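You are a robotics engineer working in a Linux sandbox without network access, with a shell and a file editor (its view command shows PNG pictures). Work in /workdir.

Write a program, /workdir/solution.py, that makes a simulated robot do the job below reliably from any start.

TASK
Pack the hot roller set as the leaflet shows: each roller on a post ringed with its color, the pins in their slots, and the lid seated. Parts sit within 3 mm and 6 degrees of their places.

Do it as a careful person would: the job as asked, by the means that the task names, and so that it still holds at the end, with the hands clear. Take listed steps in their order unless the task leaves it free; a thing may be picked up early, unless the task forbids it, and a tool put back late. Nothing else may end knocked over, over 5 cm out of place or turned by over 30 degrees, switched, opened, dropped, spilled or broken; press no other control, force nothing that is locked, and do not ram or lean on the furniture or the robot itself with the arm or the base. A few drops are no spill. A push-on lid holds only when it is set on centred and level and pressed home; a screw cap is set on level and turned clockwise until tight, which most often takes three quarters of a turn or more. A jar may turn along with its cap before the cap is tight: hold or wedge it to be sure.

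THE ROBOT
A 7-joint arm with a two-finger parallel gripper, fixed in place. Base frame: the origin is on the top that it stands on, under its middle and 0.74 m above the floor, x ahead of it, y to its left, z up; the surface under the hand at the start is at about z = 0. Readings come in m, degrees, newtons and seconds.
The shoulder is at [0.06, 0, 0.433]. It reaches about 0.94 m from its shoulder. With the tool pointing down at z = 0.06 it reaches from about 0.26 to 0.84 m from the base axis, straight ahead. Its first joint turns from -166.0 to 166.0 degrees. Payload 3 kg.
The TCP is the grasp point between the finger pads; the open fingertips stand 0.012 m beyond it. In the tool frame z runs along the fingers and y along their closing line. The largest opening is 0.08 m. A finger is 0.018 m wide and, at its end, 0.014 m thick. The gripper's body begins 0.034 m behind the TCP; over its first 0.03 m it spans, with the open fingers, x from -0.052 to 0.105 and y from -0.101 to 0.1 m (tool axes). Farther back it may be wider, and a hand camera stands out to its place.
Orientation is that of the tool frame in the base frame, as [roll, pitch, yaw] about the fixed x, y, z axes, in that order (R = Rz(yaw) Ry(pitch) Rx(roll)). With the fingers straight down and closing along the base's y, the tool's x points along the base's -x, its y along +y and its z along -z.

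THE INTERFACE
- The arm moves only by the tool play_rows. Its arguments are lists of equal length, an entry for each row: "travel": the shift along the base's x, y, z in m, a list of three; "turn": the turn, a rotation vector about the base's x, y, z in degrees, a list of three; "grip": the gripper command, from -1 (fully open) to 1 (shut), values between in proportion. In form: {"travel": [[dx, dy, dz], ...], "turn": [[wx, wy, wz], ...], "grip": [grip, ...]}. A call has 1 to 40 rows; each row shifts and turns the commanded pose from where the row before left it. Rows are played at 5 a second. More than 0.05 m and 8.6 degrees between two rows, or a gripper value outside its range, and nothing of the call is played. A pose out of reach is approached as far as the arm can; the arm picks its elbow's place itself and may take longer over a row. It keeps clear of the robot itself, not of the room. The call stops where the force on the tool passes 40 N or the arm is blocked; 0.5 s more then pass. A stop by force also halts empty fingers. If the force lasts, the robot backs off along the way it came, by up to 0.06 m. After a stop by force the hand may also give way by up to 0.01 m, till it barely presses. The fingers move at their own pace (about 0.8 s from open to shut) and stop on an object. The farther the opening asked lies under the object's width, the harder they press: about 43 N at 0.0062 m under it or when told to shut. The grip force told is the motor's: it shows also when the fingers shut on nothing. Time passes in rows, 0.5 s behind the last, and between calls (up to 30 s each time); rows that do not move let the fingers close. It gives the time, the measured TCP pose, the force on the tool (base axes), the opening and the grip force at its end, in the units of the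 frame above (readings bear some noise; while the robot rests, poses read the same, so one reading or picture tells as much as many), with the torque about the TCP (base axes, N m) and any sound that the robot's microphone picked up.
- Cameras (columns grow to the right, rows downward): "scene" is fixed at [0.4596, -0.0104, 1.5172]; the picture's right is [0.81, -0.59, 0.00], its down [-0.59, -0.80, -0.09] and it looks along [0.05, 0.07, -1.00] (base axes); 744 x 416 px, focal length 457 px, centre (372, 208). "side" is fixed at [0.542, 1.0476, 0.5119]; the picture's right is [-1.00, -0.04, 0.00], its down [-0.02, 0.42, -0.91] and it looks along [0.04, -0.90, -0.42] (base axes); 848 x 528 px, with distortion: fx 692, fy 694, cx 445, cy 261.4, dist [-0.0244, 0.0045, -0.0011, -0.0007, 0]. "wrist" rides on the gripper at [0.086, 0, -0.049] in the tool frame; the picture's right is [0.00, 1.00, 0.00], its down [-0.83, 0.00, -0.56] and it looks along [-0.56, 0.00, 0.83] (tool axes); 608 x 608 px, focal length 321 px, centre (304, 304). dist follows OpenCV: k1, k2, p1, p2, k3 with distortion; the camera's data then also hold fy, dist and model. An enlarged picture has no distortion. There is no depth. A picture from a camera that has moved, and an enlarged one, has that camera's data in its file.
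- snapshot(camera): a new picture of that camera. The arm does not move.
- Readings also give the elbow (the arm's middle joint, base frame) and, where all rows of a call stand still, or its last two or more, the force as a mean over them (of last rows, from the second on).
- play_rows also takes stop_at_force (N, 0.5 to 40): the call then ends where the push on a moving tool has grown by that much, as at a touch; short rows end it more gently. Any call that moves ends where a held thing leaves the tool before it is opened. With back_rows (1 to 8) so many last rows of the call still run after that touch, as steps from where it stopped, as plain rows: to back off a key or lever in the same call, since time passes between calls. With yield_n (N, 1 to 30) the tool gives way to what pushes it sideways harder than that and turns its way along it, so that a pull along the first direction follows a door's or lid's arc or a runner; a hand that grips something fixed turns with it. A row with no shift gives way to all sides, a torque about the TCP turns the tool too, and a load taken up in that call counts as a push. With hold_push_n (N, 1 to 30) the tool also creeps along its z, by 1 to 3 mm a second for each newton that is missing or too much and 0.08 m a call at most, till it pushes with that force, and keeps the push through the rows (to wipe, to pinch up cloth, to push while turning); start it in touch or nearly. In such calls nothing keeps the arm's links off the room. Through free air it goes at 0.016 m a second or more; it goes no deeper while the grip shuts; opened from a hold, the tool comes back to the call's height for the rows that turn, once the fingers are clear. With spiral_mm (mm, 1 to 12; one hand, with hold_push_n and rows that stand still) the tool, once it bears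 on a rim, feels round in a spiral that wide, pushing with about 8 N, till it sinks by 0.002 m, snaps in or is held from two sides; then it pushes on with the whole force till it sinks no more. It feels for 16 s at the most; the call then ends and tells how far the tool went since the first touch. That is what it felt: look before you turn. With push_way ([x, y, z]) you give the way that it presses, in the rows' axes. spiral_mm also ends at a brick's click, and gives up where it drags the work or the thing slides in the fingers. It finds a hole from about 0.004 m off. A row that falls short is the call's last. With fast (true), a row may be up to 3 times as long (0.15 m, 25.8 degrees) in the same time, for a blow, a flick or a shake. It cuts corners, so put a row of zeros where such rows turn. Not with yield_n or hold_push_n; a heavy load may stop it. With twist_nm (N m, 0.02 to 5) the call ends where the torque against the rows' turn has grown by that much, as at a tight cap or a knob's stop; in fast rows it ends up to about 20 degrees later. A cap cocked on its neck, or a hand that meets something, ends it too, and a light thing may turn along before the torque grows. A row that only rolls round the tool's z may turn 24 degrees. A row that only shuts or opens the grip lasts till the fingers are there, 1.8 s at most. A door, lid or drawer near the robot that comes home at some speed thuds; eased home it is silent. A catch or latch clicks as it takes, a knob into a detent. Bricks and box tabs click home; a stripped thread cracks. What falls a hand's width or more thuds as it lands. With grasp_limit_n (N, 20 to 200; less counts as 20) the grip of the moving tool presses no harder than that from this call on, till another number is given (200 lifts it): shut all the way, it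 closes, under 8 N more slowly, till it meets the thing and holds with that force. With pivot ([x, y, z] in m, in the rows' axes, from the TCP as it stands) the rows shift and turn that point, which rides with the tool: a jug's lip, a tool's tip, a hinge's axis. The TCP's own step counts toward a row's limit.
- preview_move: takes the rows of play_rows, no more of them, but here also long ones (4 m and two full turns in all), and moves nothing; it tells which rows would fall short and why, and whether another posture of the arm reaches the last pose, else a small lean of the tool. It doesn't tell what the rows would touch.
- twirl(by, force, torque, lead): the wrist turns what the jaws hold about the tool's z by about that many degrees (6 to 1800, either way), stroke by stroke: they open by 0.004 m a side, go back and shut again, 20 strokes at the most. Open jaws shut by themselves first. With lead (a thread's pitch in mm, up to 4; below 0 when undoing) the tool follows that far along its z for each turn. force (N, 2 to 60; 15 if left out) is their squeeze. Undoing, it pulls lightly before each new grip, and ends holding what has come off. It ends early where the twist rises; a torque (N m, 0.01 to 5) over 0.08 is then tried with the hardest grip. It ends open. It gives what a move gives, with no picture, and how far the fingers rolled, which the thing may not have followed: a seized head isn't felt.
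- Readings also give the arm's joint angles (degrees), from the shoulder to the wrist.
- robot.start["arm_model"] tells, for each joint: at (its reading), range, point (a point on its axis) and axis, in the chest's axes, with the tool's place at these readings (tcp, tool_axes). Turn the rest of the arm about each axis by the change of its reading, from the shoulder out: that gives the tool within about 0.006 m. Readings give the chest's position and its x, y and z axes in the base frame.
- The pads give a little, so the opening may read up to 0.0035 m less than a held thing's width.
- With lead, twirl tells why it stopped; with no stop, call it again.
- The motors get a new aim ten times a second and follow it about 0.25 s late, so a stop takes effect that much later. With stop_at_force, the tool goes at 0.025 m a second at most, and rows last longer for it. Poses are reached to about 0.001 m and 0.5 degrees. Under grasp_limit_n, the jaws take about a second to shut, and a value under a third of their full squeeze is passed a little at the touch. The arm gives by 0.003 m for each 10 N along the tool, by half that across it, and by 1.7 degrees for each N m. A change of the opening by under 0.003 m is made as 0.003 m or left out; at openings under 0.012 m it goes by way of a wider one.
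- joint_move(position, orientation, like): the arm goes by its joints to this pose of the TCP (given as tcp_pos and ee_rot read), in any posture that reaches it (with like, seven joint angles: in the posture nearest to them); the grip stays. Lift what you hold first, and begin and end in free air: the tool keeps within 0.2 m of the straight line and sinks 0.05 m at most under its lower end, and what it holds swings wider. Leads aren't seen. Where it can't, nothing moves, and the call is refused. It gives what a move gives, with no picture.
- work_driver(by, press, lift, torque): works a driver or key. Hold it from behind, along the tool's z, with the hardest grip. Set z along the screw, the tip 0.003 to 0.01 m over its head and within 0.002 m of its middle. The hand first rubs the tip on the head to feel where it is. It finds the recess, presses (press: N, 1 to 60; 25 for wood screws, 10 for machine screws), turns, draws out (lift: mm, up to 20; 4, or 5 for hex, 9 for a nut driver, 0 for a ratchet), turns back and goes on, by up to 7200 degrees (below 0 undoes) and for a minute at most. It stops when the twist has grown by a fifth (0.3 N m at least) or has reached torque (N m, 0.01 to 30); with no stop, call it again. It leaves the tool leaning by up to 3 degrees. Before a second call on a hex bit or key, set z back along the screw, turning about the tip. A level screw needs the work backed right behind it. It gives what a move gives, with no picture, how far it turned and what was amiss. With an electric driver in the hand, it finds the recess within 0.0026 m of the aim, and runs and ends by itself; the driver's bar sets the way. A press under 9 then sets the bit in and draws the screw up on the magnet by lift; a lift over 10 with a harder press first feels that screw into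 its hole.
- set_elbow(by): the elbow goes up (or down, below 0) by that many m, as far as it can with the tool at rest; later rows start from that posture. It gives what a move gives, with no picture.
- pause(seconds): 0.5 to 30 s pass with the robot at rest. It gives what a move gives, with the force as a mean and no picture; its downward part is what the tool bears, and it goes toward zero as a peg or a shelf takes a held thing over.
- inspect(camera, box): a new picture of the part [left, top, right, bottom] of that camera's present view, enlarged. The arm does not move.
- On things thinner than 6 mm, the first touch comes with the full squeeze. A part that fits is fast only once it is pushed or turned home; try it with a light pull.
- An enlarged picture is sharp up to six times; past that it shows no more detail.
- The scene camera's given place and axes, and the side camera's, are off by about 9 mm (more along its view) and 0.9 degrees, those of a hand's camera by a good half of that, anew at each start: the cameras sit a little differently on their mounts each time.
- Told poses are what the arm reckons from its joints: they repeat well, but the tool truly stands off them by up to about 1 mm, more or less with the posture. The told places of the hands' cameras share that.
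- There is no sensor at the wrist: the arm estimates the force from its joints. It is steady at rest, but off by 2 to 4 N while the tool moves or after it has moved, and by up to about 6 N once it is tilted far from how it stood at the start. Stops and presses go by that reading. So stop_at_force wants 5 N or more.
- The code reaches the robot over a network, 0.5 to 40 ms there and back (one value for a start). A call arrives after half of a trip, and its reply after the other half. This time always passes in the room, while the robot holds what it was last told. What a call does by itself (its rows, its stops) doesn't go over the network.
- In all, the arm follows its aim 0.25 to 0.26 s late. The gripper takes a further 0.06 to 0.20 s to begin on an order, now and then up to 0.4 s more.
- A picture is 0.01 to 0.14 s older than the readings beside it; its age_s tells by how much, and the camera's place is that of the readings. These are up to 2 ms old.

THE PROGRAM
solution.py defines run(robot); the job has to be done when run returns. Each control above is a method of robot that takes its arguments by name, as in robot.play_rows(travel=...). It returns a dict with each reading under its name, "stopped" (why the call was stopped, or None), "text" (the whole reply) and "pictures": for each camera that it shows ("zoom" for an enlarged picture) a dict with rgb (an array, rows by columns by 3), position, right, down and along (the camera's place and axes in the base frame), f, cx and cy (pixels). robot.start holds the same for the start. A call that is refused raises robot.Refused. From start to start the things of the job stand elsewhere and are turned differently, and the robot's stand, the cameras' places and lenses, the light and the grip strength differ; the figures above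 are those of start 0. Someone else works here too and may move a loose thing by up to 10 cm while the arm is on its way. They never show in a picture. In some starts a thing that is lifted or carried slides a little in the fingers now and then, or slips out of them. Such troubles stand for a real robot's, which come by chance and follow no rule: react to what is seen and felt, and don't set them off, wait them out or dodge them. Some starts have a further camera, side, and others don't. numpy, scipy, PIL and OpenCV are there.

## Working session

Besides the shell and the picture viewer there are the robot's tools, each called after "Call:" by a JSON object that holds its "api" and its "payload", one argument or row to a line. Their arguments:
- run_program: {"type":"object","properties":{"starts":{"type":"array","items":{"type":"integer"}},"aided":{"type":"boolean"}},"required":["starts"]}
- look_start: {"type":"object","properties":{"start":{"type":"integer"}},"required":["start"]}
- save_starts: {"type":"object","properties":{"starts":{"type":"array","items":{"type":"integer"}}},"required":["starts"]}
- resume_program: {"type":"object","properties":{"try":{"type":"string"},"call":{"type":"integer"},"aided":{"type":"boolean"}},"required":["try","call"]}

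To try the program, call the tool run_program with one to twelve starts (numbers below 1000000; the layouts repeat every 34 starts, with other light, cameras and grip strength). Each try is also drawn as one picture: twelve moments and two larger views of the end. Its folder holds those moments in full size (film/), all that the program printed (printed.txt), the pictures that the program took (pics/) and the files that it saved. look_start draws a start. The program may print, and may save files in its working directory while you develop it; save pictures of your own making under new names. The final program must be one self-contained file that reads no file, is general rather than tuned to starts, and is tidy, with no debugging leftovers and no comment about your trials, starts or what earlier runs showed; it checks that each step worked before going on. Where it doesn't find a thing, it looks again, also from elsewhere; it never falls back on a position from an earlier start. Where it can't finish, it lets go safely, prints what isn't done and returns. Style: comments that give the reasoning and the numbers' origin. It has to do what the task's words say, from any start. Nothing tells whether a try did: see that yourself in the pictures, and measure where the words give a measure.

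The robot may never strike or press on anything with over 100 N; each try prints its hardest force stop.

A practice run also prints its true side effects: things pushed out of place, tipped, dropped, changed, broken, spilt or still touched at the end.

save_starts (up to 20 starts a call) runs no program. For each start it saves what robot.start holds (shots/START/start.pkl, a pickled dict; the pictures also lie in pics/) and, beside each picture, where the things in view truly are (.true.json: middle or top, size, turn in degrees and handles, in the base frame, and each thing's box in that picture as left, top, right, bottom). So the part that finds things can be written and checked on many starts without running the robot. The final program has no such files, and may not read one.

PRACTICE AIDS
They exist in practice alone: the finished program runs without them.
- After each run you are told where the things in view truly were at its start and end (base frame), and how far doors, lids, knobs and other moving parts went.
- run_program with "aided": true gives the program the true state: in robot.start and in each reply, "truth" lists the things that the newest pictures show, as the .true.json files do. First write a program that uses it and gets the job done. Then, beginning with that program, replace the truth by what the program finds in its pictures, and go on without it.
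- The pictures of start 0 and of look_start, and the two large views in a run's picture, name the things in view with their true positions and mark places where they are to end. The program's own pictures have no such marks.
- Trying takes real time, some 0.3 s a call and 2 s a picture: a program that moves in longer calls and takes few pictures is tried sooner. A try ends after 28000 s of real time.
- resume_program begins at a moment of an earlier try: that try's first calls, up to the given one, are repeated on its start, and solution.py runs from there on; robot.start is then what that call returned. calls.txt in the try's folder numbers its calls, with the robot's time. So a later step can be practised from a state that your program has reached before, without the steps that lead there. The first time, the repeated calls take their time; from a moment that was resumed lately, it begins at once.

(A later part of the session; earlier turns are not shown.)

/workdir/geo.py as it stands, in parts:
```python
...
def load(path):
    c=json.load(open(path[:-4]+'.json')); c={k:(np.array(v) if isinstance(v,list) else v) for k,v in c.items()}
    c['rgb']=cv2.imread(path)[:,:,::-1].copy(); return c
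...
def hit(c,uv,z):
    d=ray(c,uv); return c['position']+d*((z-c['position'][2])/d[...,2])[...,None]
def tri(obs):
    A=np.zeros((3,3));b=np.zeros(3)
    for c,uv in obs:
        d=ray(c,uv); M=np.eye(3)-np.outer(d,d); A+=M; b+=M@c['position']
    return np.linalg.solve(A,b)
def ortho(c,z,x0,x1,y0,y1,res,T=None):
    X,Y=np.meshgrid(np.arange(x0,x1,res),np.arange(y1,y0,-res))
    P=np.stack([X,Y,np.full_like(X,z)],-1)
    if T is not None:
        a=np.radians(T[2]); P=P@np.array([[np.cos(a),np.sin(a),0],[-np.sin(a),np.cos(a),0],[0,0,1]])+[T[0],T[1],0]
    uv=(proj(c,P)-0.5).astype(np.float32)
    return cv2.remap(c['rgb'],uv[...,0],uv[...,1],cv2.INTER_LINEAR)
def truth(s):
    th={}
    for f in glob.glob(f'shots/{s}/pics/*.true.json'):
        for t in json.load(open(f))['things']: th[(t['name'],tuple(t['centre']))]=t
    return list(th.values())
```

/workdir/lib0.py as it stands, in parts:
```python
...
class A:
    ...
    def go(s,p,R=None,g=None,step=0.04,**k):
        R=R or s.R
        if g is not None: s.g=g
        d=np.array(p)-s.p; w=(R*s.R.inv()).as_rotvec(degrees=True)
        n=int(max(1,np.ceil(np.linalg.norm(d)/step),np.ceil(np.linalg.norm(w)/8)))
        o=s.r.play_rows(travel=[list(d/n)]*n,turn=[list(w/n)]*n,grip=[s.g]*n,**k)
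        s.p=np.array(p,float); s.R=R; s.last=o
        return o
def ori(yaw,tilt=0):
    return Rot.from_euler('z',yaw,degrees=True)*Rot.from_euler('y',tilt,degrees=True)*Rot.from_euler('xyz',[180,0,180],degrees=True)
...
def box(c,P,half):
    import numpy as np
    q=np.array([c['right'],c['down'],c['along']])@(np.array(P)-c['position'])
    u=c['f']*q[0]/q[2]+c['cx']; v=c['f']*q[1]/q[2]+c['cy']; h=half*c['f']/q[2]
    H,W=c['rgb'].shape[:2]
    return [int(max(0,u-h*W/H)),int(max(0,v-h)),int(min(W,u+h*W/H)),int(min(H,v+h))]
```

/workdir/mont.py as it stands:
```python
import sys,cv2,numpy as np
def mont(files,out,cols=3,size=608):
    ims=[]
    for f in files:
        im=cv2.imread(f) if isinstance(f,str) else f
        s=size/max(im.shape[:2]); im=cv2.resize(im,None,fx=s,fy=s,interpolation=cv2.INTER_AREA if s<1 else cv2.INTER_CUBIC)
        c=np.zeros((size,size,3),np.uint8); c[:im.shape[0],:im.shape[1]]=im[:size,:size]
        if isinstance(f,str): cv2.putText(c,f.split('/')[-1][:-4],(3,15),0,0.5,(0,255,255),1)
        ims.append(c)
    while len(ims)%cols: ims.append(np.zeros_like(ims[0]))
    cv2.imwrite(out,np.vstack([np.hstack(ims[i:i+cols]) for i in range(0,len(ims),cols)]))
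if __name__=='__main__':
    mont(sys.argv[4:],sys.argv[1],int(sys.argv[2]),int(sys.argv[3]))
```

View /workdir/pics/m.png

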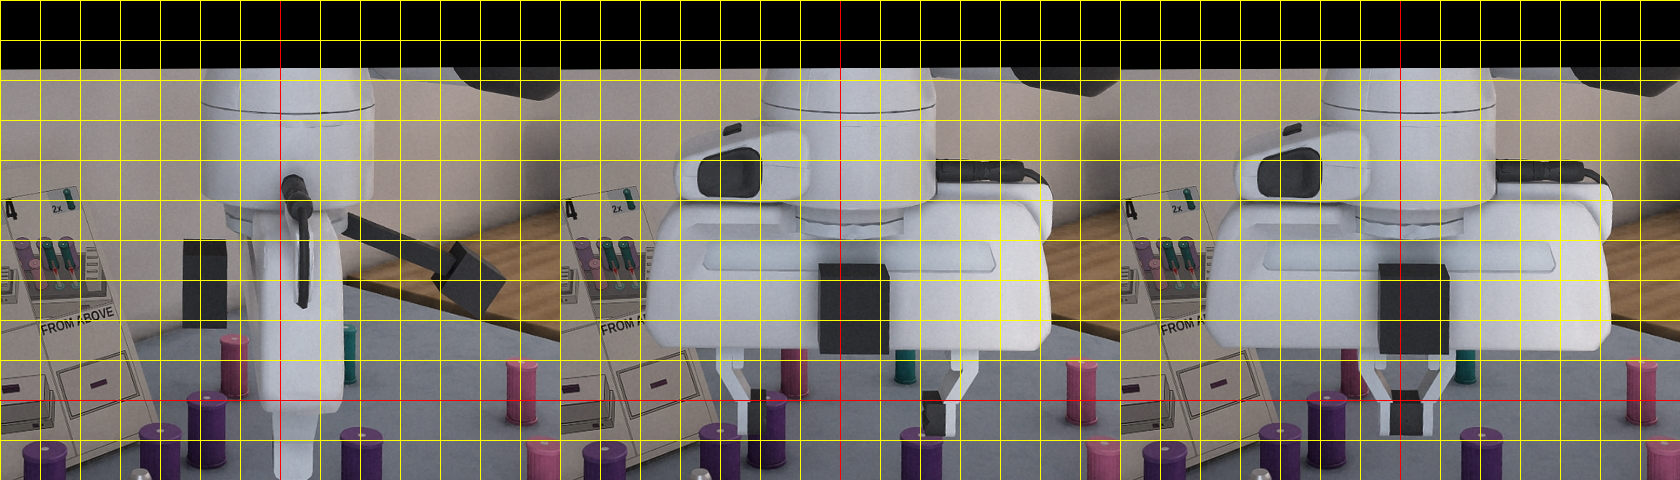

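```bash
cd /workdir; python3 - <<'E'
from geo import *
from scipy.optimize import least_squares
# leaflet corners in start 0: zoom of side camera and last wrist views
z=load('runs/003_start0/pics/001_zoom.png'); sc=load('shots/0/pics/000_scene.png'); w=load('shots/0/pics/000_wrist.png'); w2=load('runs/003_start0/pics/018_wrist.png')
TL=tri([(z,(107,81)),(w,(261,581)),(sc,(522,125))]); BL=tri([(z,(262,521)),(w,(329,375)),(sc,(451,136))]); BR=tri([(w,(106,214)),(w2,(228,312)),(sc,(432,265))]); TR=tri([(z,(622,6)),(sc,(503,277))])
for n,p in zip('TL BL BR TR'.split(),(TL,BL,BR,TR)): print(n,p.round(3))
print(np.linalg.norm(TL-BL),np.linalg.norm(BL-BR),np.linalg.norm(TR-TL),np.linalg.norm(TR-BR))
print(hit(z,(137,431),0))
res=[]
for s in range(34):
    c=load(f'shots/{s}/pics/000_scene.png'); T=truth(s)
    im=ortho(c,0,-1.0,1.5,-1.4,1.4,0.005).astype(float)
    ch=(im[...,2]-im[...,0])/(im.sum(2)+10); ch=cv2.GaussianBlur(ch,(0,0),1)
    R=[t['centre'] for t in T if t['name'].endswith(' roller')]
    ref=np.median([ch[int((1.4-p[1]-dy)/.005),int((p[0]+dx+1)/.005)] for p in R for dx,dy in((.05,0),(-.05,0),(0,.05),(0,-.05))])
    m=((ch>ref-0.03)&(ch<ref+0.06)&(im.sum(2)>150)).astype(np.uint8); m=cv2.morphologyEx(m,cv2.MORPH_OPEN,np.ones((5,5)))
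    n,l,st,_=cv2.connectedComponentsWithStats(m); keep=[i for i in range(1,n) if st[i,4]>1500]
    pts=np.argwhere(np.isin(l,keep))[:,::-1].astype(np.float32); pts=np.c_[pts[:,0]*.005-1,1.4-pts[:,1]*.005].astype(np.float32)
    (cx,cy),(a,b),ang=cv2.minAreaRect(pts)
    if a<b: a,b,ang=b,a,ang+90
    u=np.array([np.cos(np.radians(ang)),np.sin(np.radians(ang))]); v=np.array([-u[1],u[0]])
    if v@[cx,cy]<0: u,v=-u,-v
    f=lambda p:(np.array(p)[:2]-[cx,cy])@np.array([u,v]).T
    Rr=np.array([f(p) for p in R]); L=f([t for t in T if 'lid' in t['name']][0]['centre'])
    print(s,'ref %.3f table %.2f x %.2f back dir %4.0f base(l %.2f, back %.2f) rollers back %.2f right %.2f front %.2f lid left %.2f back %.2f'%(ref,a,b,np.degrees(np.arctan2(v[1],v[0])),f([.06,0])[0]+a/2,b/2-f([.06,0])[1],b/2-Rr[:,1].max(),a/2-Rr[:,0].max(),b/2+Rr[:,1].min(),L[0]+a/2,b/2-L[1]))
E
```

```text
TL [0.986 0.013 0.266]
BL [0.881 0.123 0.007]
BR [ 0.581 -0.174  0.008]
TR [ 0.686 -0.285  0.264]
0.30025299055648197 0.42189065749910404 0.42287846813493435 0.2987033244382676
[ 1.01207331 -0.03168966  0.        ]
0 ref 0.057 table 1.50 x 0.88 back dir  -45 base(l 1.20, back 0.73) rollers back 0.21 right 0.24 front 0.23 lid left 0.36 back 0.50
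1 ref 0.040 table 1.52 x 0.86 back dir   -0 base(l 1.09, back 0.67) rollers back 0.30 right 0.30 front 0.32 lid left 0.37 back 0.40
2 ref 0.054 table 1.53 x 0.84 back dir    1 base(l 0.91, back 0.69) rollers back 0.27 right 0.29 front 0.22 lid left 0.27 back 0.34
3 ref 0.086 table 1.50 x 0.85 back dir   -0 base(l 1.01, back 0.70) rollers back 0.38 right 0.29 front 0.23 lid left 0.29 back 0.45
4 ref 0.006 table 2.20 x 1.27 back dir  -12 base(l 1.52, back 1.17) rollers back 0.61 right 0.43 front 0.12 lid left 1.03 back 0.53
5 ref 0.011 table 1.50 x 0.85 back dir  -90 base(l 1.11, back 0.70) rollers back 0.32 right 0.32 front 0.19 lid left 0.28 back 0.54
6 ref 0.064 table 1.50 x 0.84 back dir   -0 base(l 1.04, back 0.68) rollers back 0.17 right 0.28 front 0.29 lid left 0.30 back 0.34
7 ref 0.024 table 1.51 x 0.67 back dir  -45 base(l 0.98, back 0.54) rollers back 0.03 right 0.30 front 0.27 lid left 0.33 back 0.25
8 ref 0.043 table 1.44 x 0.85 back dir  -44 base(l 0.97, back 0.71) rollers back 0.28 right 0.26 front 0.22 lid left 0.27 back 0.38
9 ref 0.032 table 1.38 x 0.86 back dir   46 base(l 0.44, back 0.73) rollers back 0.30 right 0.25 front 0.20 lid left 0.16 back 0.41
10 ref 0.063 table 1.51 x 1.09 back dir   -0 base(l 1.18, back 0.63) rollers back 0.26 right 0.30 front 0.46 lid left 0.34 back 0.47
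11 ref 0.015 table 1.52 x 0.86 back dir   -0 base(l 0.45, back 0.72) rollers back 0.28 right 0.29 front 0.25 lid left 0.34 back 0.40
12 ref 0.020 table 1.25 x 0.85 back dir   -0 base(l 0.18, back 0.67) rollers back 0.22 right 0.28 front 0.25 lid left 0.10 back 0.41
13 ref 0.013 table 1.51 x 0.79 back dir   -0 base(l 1.13, back 0.61) rollers back 0.21 right 0.27 front 0.25 lid left 0.35 back 0.50
14 ref 0.058 table 1.53 x 0.86 back dir    0 base(l 0.84, back 0.73) rollers back 0.38 right 0.33 front 0.26 lid left 0.31 back 0.47
15 ref 0.031 table 1.51 x 0.76 back dir   -0 base(l 1.15, back 0.65) rollers back 0.22 right 0.22 front 0.15 lid left 0.32 back 0.50
16 ref 0.027 table 1.52 x 0.86 back dir    1 base(l 0.45, back 0.71) rollers back 0.33 right 0.28 front 0.24 lid left 0.38 back 0.44
17 ref 0.046 table 1.52 x 0.87 back dir  -46 base(l 1.16, back 0.72) rollers back 0.29 right 0.30 front 0.35 lid left 0.35 back 0.41
18 ref 0.020 table 1.52 x 0.84 back dir  -62 base(l 1.20, back 0.53) rollers back 0.11 right 0.18 front 0.45 lid left 0.45 back 0.38
19 ref 0.050 table 1.46 x 0.78 back dir  -16 base(l 1.11, back 0.55) rollers back 0.18 right 0.21 front 0.16 lid left 0.39 back 0.50
20 ref 0.073 table 1.38 x 0.86 back dir  -46 base(l 0.90, back 0.71) rollers back 0.30 right 0.10 front 0.25 lid left 0.33 back 0.44
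21 ref 0.058 table 1.52 x 0.86 back dir  -45 base(l 1.18, back 0.72) rollers back 0.26 right 0.26 front 0.20 lid left 0.34 back 0.48
22 ref 0.078 table 1.50 x 0.71 back dir    1 base(l 1.14, back 0.56) rollers back 0.21 right 0.26 front 0.32 lid left 0.35 back 0.33
23 ref 0.009 table 1.30 x 0.86 back dir   -0 base(l 0.30, back 0.71) rollers back 0.34 right 0.30 front 0.18 lid left 0.04 back 0.53
24 ref 0.085 table 1.53 x 0.67 back dir   45 base(l 0.49, back 0.52) rollers back 0.09 right 0.31 front 0.26 lid left 0.36 back 0.04
25 ref 0.034 table 1.52 x 0.87 back dir  -44 base(l 1.20, back 0.75) rollers back 0.36 right 0.30 front 0.19 lid left 0.36 back 0.57
26 ref 0.029 table 1.53 x 0.86 back dir   44 base(l 0.48, back 0.75) rollers back 0.30 right 0.35 front 0.22 lid left 0.34 back 0.35
27 ref -0.016 table 1.50 x 0.85 back dir   -0 base(l 1.10, back 0.68) rollers back 0.23 right 0.36 front 0.20 lid left 0.31 back 0.36
28 ref -0.001 table 1.49 x 0.68 back dir    1 base(l 1.03, back 0.54) rollers back 0.12 right 0.24 front 0.27 lid left 0.33 back 0.22
29 ref 0.067 table 1.48 x 0.84 back dir   -0 base(l 1.04, back 0.70) rollers back 0.31 right 0.26 front 0.28 lid left 0.32 back 0.45
30 ref 0.046 table 1.53 x 0.86 back dir  -45 base(l 1.01, back 0.71) rollers back 0.31 right 0.26 front 0.29 lid left 0.33 back 0.42
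31 ref 0.064 table 1.51 x 0.85 back dir   46 base(l 0.46, back 0.70) rollers back 0.27 right 0.26 front 0.24 lid left 0.34 back 0.32
32 ref 0.035 table 1.51 x 0.85 back dir  -89 base(l 1.06, back 0.76) rollers back 0.32 right 0.35 front 0.33 lid left 0.30 back 0.45
33 ref 0.023 table 1.43 x 0.87 back dir  -45 base(l 1.25, back 0.68) rollers back 0.26 right 0.34 front 0.22 lid left 0.38 back 0.55
```

```bash
cd /workdir; cat > ba.py <<'E'
from geo import load
import numpy as np, cv2, glob, sys
from scipy.spatial.transform import Rotation as Rot
from scipy.optimize import least_squares
from scipy.ndimage import map_coordinates, gaussian_filter1d
def campose(c,m):
    M=np.array([c['right'],c['down'],c['along']]).T; u,_,vt=np.linalg.svd(M); M=u@vt
    return c['position']+M@m[:3], M@Rot.from_rotvec(m[3:]).as_matrix()
def proj(c,m,P):
    p,M=campose(c,m); q=(P-p)@M
    return q[...,:2]/q[...,2:]*c['f']+[c['cx'],c['cy']]
def place(h,P):
    return P@Rot.from_euler('z',h[2]).as_matrix().T+[h[0],h[1],0]
def circle(x,y,z,r,n):
    a=np.linspace(0,2*np.pi,n,endpoint=False); N=np.c_[np.cos(a),np.sin(a),0*a]
    return N*r+[x,y,z],N
def rect(x,y,z,a,b,na,nb,f=0.9):
    P=[];N=[]
    for s in(-1,1):
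        for t in np.linspace(-f,f,na): P.append([x+t*a,y+s*b,z]);N.append([0,s,0])
        for t in np.linspace(-f,f,nb) if nb>1 else [0]: P.append([x+s*a,y+t*b,z]);N.append([s,0,0])
    return np.array(P),np.array(N,float)
def hidden(P,cam,cyl):
    out=np.zeros(len(P),bool)
    for x,y,r,z in cyl:
        t1=np.clip((z-P[:,2])/(cam[2]-P[:,2]),0,1); d=cam[:2]-P[:,:2]; e=[x,y]-P[:,:2]
        t=np.clip((d*e).sum(1)/(d*d).sum(1),0,t1); out|=(np.linalg.norm(d*t[:,None]-e,axis=1)<r)&(P[:,2]<z-0.002)
    return out
def search(c,m,P,N,W,rng):
    uv=proj(c,m,P); T=np.cross([0,0,1.],N); t=proj(c,m,P+1e-4*T)-uv; t/=np.linalg.norm(t,axis=1)[:,None]
    n=np.c_[t[:,1],-t[:,0]]; n*=np.sign(((proj(c,m,P+1e-4*N)-uv)*n).sum(1))[:,None]
    s=np.arange(-rng,rng+.01,.5); prof=0
    for o in(-1,0,1):
        q=uv[:,None]+s[None,:,None]*n[:,None]+o*t[:,None]-0.5
        prof=prof+(cv2.remap(c['rgb'].astype(np.float32),q[...,0].astype(np.float32),q[...,1].astype(np.float32),cv2.INTER_LINEAR,borderMode=cv2.BORDER_REPLICATE)*W[:,None]).sum(2)/3
    g=-gaussian_filter1d(prof,1.6,axis=1,order=1,mode='nearest')*2
    k=np.clip(g.argmax(1),1,len(s)-2); i=np.arange(len(P)); a,b,d=g[i,k-1],g[i,k],g[i,k+1]
    off=s[k]+0.5*np.clip((a-d)/(2*(a-2*b+d)-1e-9),-1,1)
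    ok=(b>3)&(g.argmax(1)==k)&(uv>8).all(1)&(uv[:,0]<600)&(uv[:,1]<(385 if c['f']<400 else 600))
    return uv+off[:,None]*n,n,ok
D=dict(zd=0.04,zb=0.034,dx=0.141,dy=0.068,jx=-0.110,jp=0.056,jy=0.032,lx=-0.114,lp=0.048,ly=-0.035,sx=0.026,sp=0.041,sy=-0.035,rj=.0205,rl=.017,rs=.013,zt=0.092,tj=0.0065,tl=0.0045,ts=0.003,bx=0.118,by=0.0,bz=0.07,bp=0.024,sa=0.013,sb=0.003,ba=0.018,bb=0.058,bx2=0.118)
def model(d,camloc):
    E=[]
    posts=[(d['jx']+i*d['jp'],d['jy'],'j') for i in range(4)]+[(d['lx']+i*d['lp'],d['ly'],'l') for i in range(3)]+[(d['sx']+i*d['sp'],d['sy'],'s') for i in range(2)]
    for x,y,k in posts:
        E.append((*circle(x,y,d['zd'],d['r'+k],28),dict(j=[.4,-1,.7],l=[1,-.8,0],s=[-1,.6,.5])[k],'ring'))
        E.append((*circle(x,y,d['zt'],d['t'+k],12),[.33,.33,.33],'top'))
    P,N=rect(0,0,d['zd'],d['dx'],d['dy'],40,20); near=((camloc-P)*N).sum(1)>0; P[near,2]=d['zb']; E.append((P,N,[-.33]*3,'deck'))
    for i in range(5): E.append((*rect(d['bx'],d['by']+(i-2)*d['bp'],d['bz'],d['sa'],d['sb'],7,1,0.75),[-.33]*3,'slot'))
    E.append((*rect(d['bx2'],d['by'],d['bz'],d['ba'],d['bb'],4,12,0.7),[.33]*3,'block'))
    cyl=[(x,y,dict(j=.012,l=.010,s=.007)[k],0.092) for x,y,k in posts]+[(0.118,y,0.024,d['bz']) for y in np.linspace(-.045,.045,5)]
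    return np.vstack([e[0] for e in E]),np.vstack([e[1] for e in E]),np.vstack([np.tile(e[2],(len(e[0]),1)) for e in E]),np.concatenate([[e[3]]*len(e[0]) for e in E]),cyl
if __name__=='__main__':
    cs=[load(f) for f in sorted(glob.glob(sys.argv[1]+'/pics/*_wrist.png'))[1:]]
    keys=list(D); x=np.r_[np.zeros(6),0.527,0.205,np.radians(138),[D[k] for k in keys]]; x0=x.copy()
    for it,rng in enumerate((10,8,5,4,3,3,2.5)):
        d=dict(zip(keys,x[9:])); obs=[]
        for c in cs:
            cl=(campose(c,x[:6])[0]-[x[6],x[7],0])@Rot.from_euler('z',x[8]).as_matrix()
            P,N,W,tag,cyl=model(d,cl); R=Rot.from_euler('z',x[8]).as_matrix()
            q,n,ok=search(c,x[:6],place(x[6:9],P),N@R.T,W,rng); ok&=~hidden(P,cl,cyl)
            if it<2: ok&=(tag=='ring')|(tag=='deck')
            obs.append((c,cl,q,n,ok))
        def f(x):
            d=dict(zip(keys,x[9:]))
            return np.concatenate([((proj(c,x[:6],place(x[6:9],model(d,cl)[0]))-q)*n).sum(1)[ok] for c,cl,q,n,ok in obs]+[(x[9:]-x0[9:])*(2000 if it<2 else 50)])
        r=least_squares(f,x,loss='cauchy',f_scale=max(.3,rng/6),x_scale=0.001,max_nfev=15); x=r.x
    print('mount',x[:3]*1000,np.degrees(x[3:6]),'heater',x[6:8],np.degrees(x[8]))
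    print({k:round(v*1000,2) for k,v in zip(keys,x[9:].tolist())})
    d=dict(zip(keys,x[9:]))
    for c,cl,q,n,ok in obs:
        e=((proj(c,x[:6],place(x[6:9],model(d,cl)[0]))-q)*n).sum(1)
        print({t:(int((ok&(tag==t)).sum()),round(float(np.median(abs(e[ok&(tag==t)]))),2)) for t in sorted(set(tag.tolist()))})
    ims=[]
    for c,cl,q,n,ok in obs[:4]:
        im=cv2.resize(c['rgb'][:420,:,::-1],None,fx=1.5,fy=1.5)
        for p in proj(c,x[:6],place(x[6:9],model(d,cl)[0]))[ok]: cv2.circle(im,(int(p[0]*1.5),int(p[1]*1.5)),1,(0,255,0),-1)
        ims.append(im)
    cv2.imwrite('pics/m.png',np.vstack([np.hstack(ims[:2]),np.hstack(ims[2:])]))
E
time python3 ba.py runs/004_start0
```

```text
mount [-3.40758735  2.43252653 -4.97746496] [-0.01011436  0.21244732  0.96208898] heater [0.52778956 0.20351064] 138.3206049996656
{'zd': 47.11, 'zb': 35.64, 'dx': 139.06, 'dy': 67.61, 'jx': -108.66, 'jp': 55.2, 'jy': 31.93, 'lx': -112.65, 'lp': 47.16, 'ly': -35.28, 'sx': 25.85, 'sp': 41.18, 'sy': -35.33, 'rj': 20.11, 'rl': 16.82, 'rs': 13.09, 'zt': 93.4, 'tj': 6.75, 'tl': 4.72, 'ts': 2.8, 'bx': 116.24, 'by': -0.11, 'bz': 71.9, 'bp': 24.04, 'sa': 13.13, 'sb': 1.9, 'ba': 18.29, 'bb': 58.8, 'bx2': 115.4}
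{'block': (32, 0.09), 'deck': (72, 0.08), 'ring': (196, 0.13), 'slot': (80, 0.26), 'top': (83, 0.18)}
{'block': (18, 0.21), 'deck': (87, 0.22), 'ring': (200, 0.17), 'slot': (80, 0.22), 'top': (106, 0.33)}
{'block': (17, 0.07), 'deck': (94, 0.17), 'ring': (198, 0.11), 'slot': (50, 0.29), 'top': (108, 0.24)}
{'block': (32, 0.5), 'deck': (78, 0.12), 'ring': (193, 0.14), 'slot': (80, 0.23), 'top': (108, 0.25)}
{'block': (32, 0.35), 'deck': (91, 0.48), 'ring': (208, 0.11), 'slot': (80, 0.17), 'top': (108, 0.17)}
{'block': (29, 0.17), 'deck': (71, 0.73), 'ring': (186, 0.13), 'slot': (78, 0.09), 'top': (79, 0.34)}
{'block': (32, 0.58), 'deck': (78, 0.75), 'ring': (193, 0.1), 'slot': (80, 0.17), 'top': (108, 0.15)}
real	0m9.663s
user	0m13.989s
sys	0m0.048s
```

View /workdir/pics/m.png

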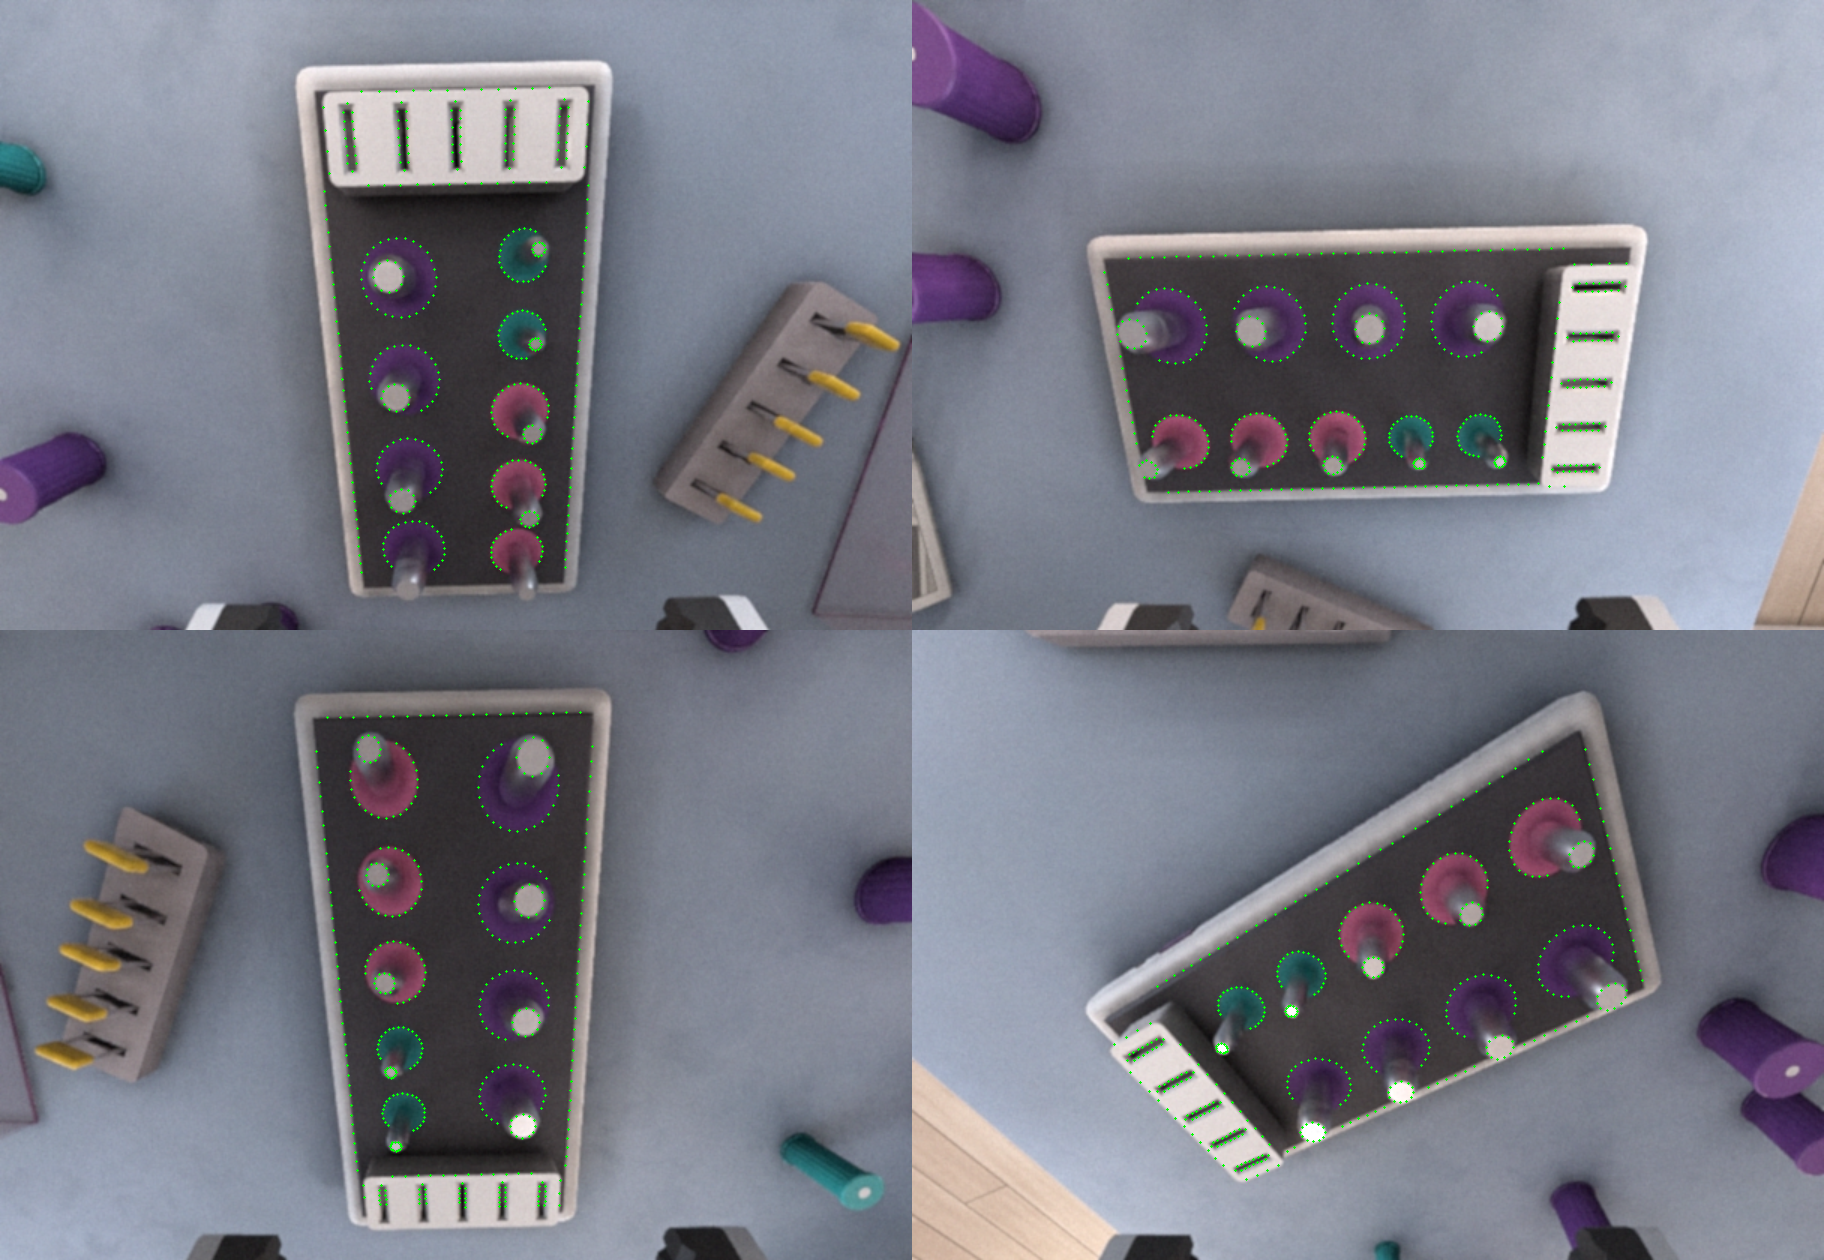

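```bash
cd /workdir; cat lib0.py > solution.py; cat >> solution.py <<'E'
def st(n,o): print(n,o['tcp_pos'],o['ee_rot'],o['wrist_force'],o['finger_gap'],o['grip_force'],o['stopped'],[l for l in o['text'].split('\n') if l.split(':')[0] not in ('time_s','tcp_pos','ee_rot','wrist_force','torque','finger_gap','grip_force','joint angles','elbow','chest position','chest axes',"joints allow a turn about the tool's z of")])
def run(robot):
    a=A(robot)
    def rest(n=2,**k): return robot.play_rows(travel=[[0,0,0]]*n,turn=[[0,0,0]]*n,grip=[a.g]*n,**k)
    def G(gap): return 1-gap/0.04
    hy=138.32; Rz=Rot.from_euler('z',hy,degrees=True)
    def H(x,y,z): return Rz.apply([x,y,z])+[0.5278,0.2035,0]
    for tilt in (0,20,30,40,50):
      for yaw,t in ((0,-tilt),(180,tilt)):
        R=ori(yaw,t); w=(R*a.R.inv()).as_rotvec(degrees=True)
        if yaw: w1=np.array([0,0,180.]); w2=(R*ori(180).inv()).as_rotvec(degrees=True)
        else: w1=np.zeros(3); w2=w
        o=robot.preview_move(travel=[[0,0,0],list(np.array([0.7,0,0.095])-a.p),[0.3,0,0]],turn=[list(w1),list(w2),[0,0,0]],grip=[-1]*3); print(yaw,t,o['text'])
    a.go([0.393,-0.036,0.13],ori(0),G(0.06)); rest(); robot.snapshot(camera='wrist')
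    st('down',a.go([0.393,-0.036,0.05],step=0.02)); robot.snapshot(camera='wrist')
    a.g=1; st('grip',rest(1,grasp_limit_n=40)); st('rest',rest())
    st('up',a.go([0.393,-0.036,0.18])); robot.snapshot(camera='wrist')
    st('over',a.go(H(-0.1085,0.032,0.16),ori(hy-180))); st('r',rest()); robot.snapshot(camera='wrist')
    for z in (0.145,0.135,0.12,0.10,0.09):
        o=a.go(H(-0.1085,0.032,z),step=0.005,stop_at_force=10); st('ins',o)
        if o['stopped']: break
    a.p=np.array(o['tcp_pos'])
    robot.snapshot(camera='wrist')
    a.g=G(0.048); st('open',rest(1))
    a.go(a.p+[0,0,0.08]); rest(); robot.snapshot(camera='wrist')
    a.go(H(0.116,0,0.14),ori(hy-180),G(0.08));rest(); o=robot.snapshot(camera='wrist'); robot.inspect(camera='wrist',box=box(o['pictures']['wrist'],H(0.116,0,0.07),0.02))
    a.go([0.66,0.385,0.14],ori(20),G(0.016)); rest(); robot.snapshot(camera='wrist')
    st('down',a.go([0.66,0.385,0.062],step=0.02,stop_at_force=10)); robot.snapshot(camera='wrist')
    a.g=1; st('grip',rest(1,grasp_limit_n=30)); st('rest',rest())
    st('up',a.go([0.66,0.385,0.18],step=0.02)); robot.snapshot(camera='wrist')
    st('over',a.go(H(0.116,0,0.14),ori(hy-180))); st('r',rest()); o=robot.snapshot(camera='wrist'); robot.inspect(camera='wrist',box=[200,150,400,450])
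    robot.inspect(camera='side',box=box(robot.start['pictures']['side'],H(0.116,0,0.11),0.05))
    for z in (0.125,0.115,0.105,0.095,0.085):
        o=a.go(H(0.116,0,z),step=0.005,stop_at_force=8); st('ins',o)
        if o['stopped']: break
    a.p=np.array(o['tcp_pos'])
    a.g=G(0.014); st('open',rest(1))
    a.go(a.p+[0,0,0.08]); rest(); robot.snapshot(camera='wrist')
    robot.inspect(camera='side',box=box(robot.start['pictures']['side'],H(0.116,0,0.09),0.05))
E
```

```text
(no output)
```

Call:
{"api": "run_program", "payload": {
  "starts": [0]
}}

```text
start 0: the program ran to its end; ended at 46 s after 59 calls; force stops 0; side effects: none; picture: runs/005_start0/film.png
truly, at the start (base frame, m): roller heater middle [0.527, 0.205, 0.046], turned 138.0 degrees; jumbo roller middle [0.533, -0.122, 0.031], turned -173.0 degrees; jumbo roller middle [0.678, -0.003, 0.031], turned 80.0 degrees; jumbo roller middle [0.577, -0.043, 0.031], turned -25.0 degrees; jumbo roller middle [0.393, -0.036, 0.031], turned -174.0 degrees; large roller middle [0.501, -0.294, 0.031], turned -152.0 degrees; large roller middle [0.195, -0.226, 0.031], turned 10.0 degrees; large roller middle [0.23, -0.022, 0.031], turned -23.0 degrees; small roller middle [0.271, 0.096, 0.031], turned 64.0 degrees; small roller middle [0.37, -0.336, 0.031], turned 129.0 degrees; roller pin middle [0.66, 0.385, 0.035], turned -160.0 degrees; roller pin middle [0.67, 0.357, 0.035], turned -160.0 degrees; roller pin middle [0.68, 0.329, 0.035], turned -160.0 degrees; roller pin middle [0.69, 0.304, 0.035], turned -160.0 degrees; roller pin middle [0.7, 0.276, 0.035], turned -160.0 degrees; roller lid middle [0.817, 0.433, 0.051], turned 134.0 degrees
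truly, at the end (base frame, m): roller heater middle [0.527, 0.204, 0.046], turned 138.0 degrees; jumbo roller middle [0.533, -0.122, 0.031], turned -173.0 degrees; jumbo roller middle [0.678, -0.003, 0.031], turned 80.0 degrees; jumbo roller middle [0.577, -0.043, 0.031], turned -25.0 degrees; jumbo roller middle [0.588, 0.107, 0.077], turned 145.0 degrees; large roller middle [0.501, -0.294, 0.031], turned -152.0 degrees; large roller middle [0.195, -0.226, 0.031], turned 10.0 degrees; large roller middle [0.23, -0.022, 0.031], turned -23.0 degrees; small roller middle [0.271, 0.096, 0.031], turned 64.0 degrees; small roller middle [0.37, -0.336, 0.031], turned 129.0 degrees; roller pin middle [0.442, 0.279, 0.08], turned 138.0 degrees; roller pin middle [0.671, 0.356, 0.035], turned -160.0 degrees; roller pin middle [0.681, 0.328, 0.035], turned -160.0 degrees; roller pin middle [0.691, 0.3, 0.035], turned -160.0 degrees; roller pin middle [0.702, 0.271, 0.035], turned -160.0 degrees; roller lid middle [0.817, 0.433, 0.051], turned 134.0 degrees
.0362, 0.1803] [180.0, -0.1, 180.0] [2.0, 0.8, -2.0] 0.0389 43.3 None []
over [0.5877, 0.1078, 0.1603] [-179.8, 0.2, 138.3] [1.5, -1.5, 0.2] 0.0389 42.8 None []
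r [0.5879, 0.1078, 0.1599] [-179.9, 0.1, 138.4] [1.6, -1.4, 0.1] 0.0389 43.6 None ['mean force: [1.52, -1.37, 0.04]']
ins [0.5879, 0.1077, 0.1445] [-179.9, 0.1, 138.4] [3.2, 1.4, -1.2] 0.0389 42.1 None []
ins [0.5878, 0.1072, 0.1354] [180.0, 0.2, 138.4] [2.5, 1.2, 0.0] 0.0389 42.3 None []
ins [0.5883, 0.1076, 0.1199] [-180.0, 0.3, 138.4] [4.5, 0.6, 0.5] 0.0389 43.5 None []
ins [0.5883, 0.1076, 0.1001] [-179.9, 0.2, 138.4] [3.5, -1.5, 1.5] 0.0389 42.4 None []
ins [0.5882, 0.1073, 0.0964] [-179.9, 0.1, 138.4] [0.9, -0.9, 2.3] 0.0389 43.4 stopped in row 3: the force on the tool changed by as much as was asked; the commanded pose now lies on the row's line, as far along as the tool got ["stopped in row 3: the force on the tool changed by as much as was asked; the commanded pose now lies on the row's line, as far along as the tool got"]
open [0.5878, 0.1075, 0.096] [-179.9, 0.1, 138.4] [0.9, -1.4, 0.9] 0.0479 0.1 None ['mean force: [1.04, -1.2, 0.97]']
down [0.6598, 0.3846, 0.0615] [179.9, -0.1, -160.3] [1.0, 0.3, -0.3] 0.0163 0.0 None []
grip [0.6596, 0.385, 0.0616] [179.9, 0.0, -159.8] [0.8, 0.3, -0.3] 0.0056 24.6 None ['mean force: [0.9, 0.28, -0.03]']
rest [0.6596, 0.385, 0.0616] [179.9, 0.0, -159.8] [0.7, 0.3, -0.2] 0.0056 24.6 None ['mean force: [0.84, 0.33, -0.15]']
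up [0.6597, 0.3842, 0.1801] [179.9, -0.1, -159.8] [2.9, -0.1, -1.3] 0.0056 24.1 None []
over [0.4408, 0.2807, 0.1408] [-179.8, 0.3, 138.0] [2.0, 1.4, 0.3] 0.0056 24.2 None []
r [0.4406, 0.2808, 0.1393] [-179.8, 0.3, 138.2] [1.6, 2.0, -0.5] 0.0056 24.8 None ['mean force: [1.67, 1.97, -0.41]']
ins [0.4412, 0.2807, 0.1252] [-179.9, 0.4, 138.2] [3.2, -1.0, 1.4] 0.0056 24.0 None []
ins [0.4408, 0.2808, 0.1146] [-179.9, 0.0, 138.2] [2.0, 0.1, 0.6] 0.0056 24.6 None []
ins [0.4413, 0.281, 0.1066] [-179.9, -0.1, 138.2] [-0.3, 0.0, 6.2] 0.0056 24.5 None []
ins [0.4414, 0.2805, 0.1063] [180.0, 0.0, 138.2] [2.1, 3.0, 0.6] 0.0056 24.9 stopped in row 2: the force on the tool changed by as much as was asked; the commanded pose now lies on the row's line, as far along as the tool got ["stopped in row 2: the force on the tool changed by as much as was asked; the commanded pose now lies on the row's line, as far along as the tool got"]
open [0.4407, 0.2811, 0.1063] [180.0, -0.1, 138.2] [1.7, 1.2, 0.5] 0.0145 0.1 None ['mean force: [1.76, 1.45, 0.77]']
```

```bash
cd /workdir; R=$(ls -d runs/* | tail -1); cat $R/printed.txt | cut -c1-260; python3 mont.py pics/m.png 5 380 $(ls $R/pics/*.png | tail -n +4)
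```

```text
0 0 would fall short: row 3 (row 3: the arm is stretched; short by 0.145 m and 0.0 degrees; no clear posture reaches the last pose from here)
180 0 would fall short: row 3 (row 3: the arm is stretched; short by 0.145 m and 0.0 degrees; no clear posture reaches the last pose from here)
0 -20 would fall short: row 3 (row 3: the arm is stretched; short by 0.089 m and 0.0 degrees; no clear posture reaches the last pose from here)
180 20 would fall short: row 3 (row 3: the arm is stretched; short by 0.089 m and 0.0 degrees; no clear posture reaches the last pose from here)
0 -30 would fall short: row 3 (row 3: the arm is stretched; short by 0.07 m and 0.0 degrees; no clear posture reaches the last pose from here)
180 30 would fall short: row 3 (row 3: the arm is stretched; short by 0.071 m and 0.0 degrees; no clear posture reaches the last pose from here)
0 -40 would fall short: row 3 (row 3: the arm is stretched; short by 0.06 m and 0.0 degrees; no clear posture reaches the last pose from here)
180 40 would fall short: row 3 (row 3: the arm is stretched; short by 0.06 m and 0.0 degrees; no clear posture reaches the last pose from here)
0 -50 would fall short: row 3 (row 3: joint 2 at its end (1 is at the shoulder); short by 0.061 m and 0.0 degrees; no clear posture reaches the last pose from here)
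180 50 would fall short: row 3 (row 3: joint 2 at its end (1 is at the shoulder); short by 0.061 m and 0.0 degrees; no clear posture reaches the last pose from here)
down [0.3926, -0.0358, 0.0502] [180.0, 0.0, 180.0] [2.4, 1.0, -1.2] 0.06 0.0 None []
grip [0.393, -0.0362, 0.0501] [180.0, 0.0, 180.0] [2.1, 0.8, -1.7] 0.0389 42.9 None ['mean force: [2.02, 0.83, -1.33]']
rest [0.393, -0.0362, 0.0501] [180.0, 0.0, 180.0] [2.1, 0.6, -1.7] 0.0389 42.5 None ['mean force: [2.12, 0.67, -1.67]']
up [0.3927, -0.0362, 0.1803] [180.0, -0.1, 180.0] [2.0, 0.8, -2.0] 0.0389 43.3 None []
over [0.5877, 0.1078, 0.1603] [-179.8, 0.2, 138.3] [1.5, -1.5, 0.2] 0.0389 42.8 None []
r [0.5879, 0.1078, 0.1599] [-179.9, 0.1, 138.4] [1.6, -1.4, 0.1] 0.0389 43.6 None ['mean force: [1.52, -1.37, 0.04]']
ins [0.5879, 0.1077, 0.1445] [-179.9, 0.1, 138.4] [3.2, 1.4, -1.2] 0.0389 42.1 None []
ins [0.5878, 0.1072, 0.1354] [180.0, 0.2, 138.4] [2.5, 1.2, 0.0] 0.0389 42.3 None []
ins [0.5883, 0.1076, 0.1199] [-180.0, 0.3, 138.4] [4.5, 0.6, 0.5] 0.0389 43.5 None []
ins [0.5883, 0.1076, 0.1001] [-179.9, 0.2, 138.4] [3.5, -1.5, 1.5] 0.0389 42.4 None []
ins [0.5882, 0.1073, 0.0964] [-179.9, 0.1, 138.4] [0.9, -0.9, 2.3] 0.0389 43.4 stopped in row 3: the force on the tool changed by as much as was asked; the commanded pose now lies on the row's line, as far along as the tool got ["stopped in row 3: the force on
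open [0.5878, 0.1075, 0.096] [-179.9, 0.1, 138.4] [0.9, -1.4, 0.9] 0.0479 0.1 None ['mean force: [1.04, -1.2, 0.97]']
down [0.6598, 0.3846, 0.0615] [179.9, -0.1, -160.3] [1.0, 0.3, -0.3] 0.0163 0.0 None []
grip [0.6596, 0.385, 0.0616] [179.9, 0.0, -159.8] [0.8, 0.3, -0.3] 0.0056 24.6 None ['mean force: [0.9, 0.28, -0.03]']
rest [0.6596, 0.385, 0.0616] [179.9, 0.0, -159.8] [0.7, 0.3, -0.2] 0.0056 24.6 None ['mean force: [0.84, 0.33, -0.15]']
up [0.6597, 0.3842, 0.1801] [179.9, -0.1, -159.8] [2.9, -0.1, -1.3] 0.0056 24.1 None []
over [0.4408, 0.2807, 0.1408] [-179.8, 0.3, 138.0] [2.0, 1.4, 0.3] 0.0056 24.2 None []
r [0.4406, 0.2808, 0.1393] [-179.8, 0.3, 138.2] [1.6, 2.0, -0.5] 0.0056 24.8 None ['mean force: [1.67, 1.97, -0.41]']
ins [0.4412, 0.2807, 0.1252] [-179.9, 0.4, 138.2] [3.2, -1.0, 1.4] 0.0056 24.0 None []
ins [0.4408, 0.2808, 0.1146] [-179.9, 0.0, 138.2] [2.0, 0.1, 0.6] 0.0056 24.6 None []
ins [0.4413, 0.281, 0.1066] [-179.9, -0.1, 138.2] [-0.3, 0.0, 6.2] 0.0056 24.5 None []
ins [0.4414, 0.2805, 0.1063] [180.0, 0.0, 138.2] [2.1, 3.0, 0.6] 0.0056 24.9 stopped in row 2: the force on the tool changed by as much as was asked; the commanded pose now lies on the row's line, as far along as the tool got ["stopped in row 2: the force on t
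open [0.4407, 0.2811, 0.1063] [180.0, -0.1, 138.2] [1.7, 1.2, 0.5] 0.0145 0.1 None ['mean force: [1.76, 1.45, 0.77]']
```

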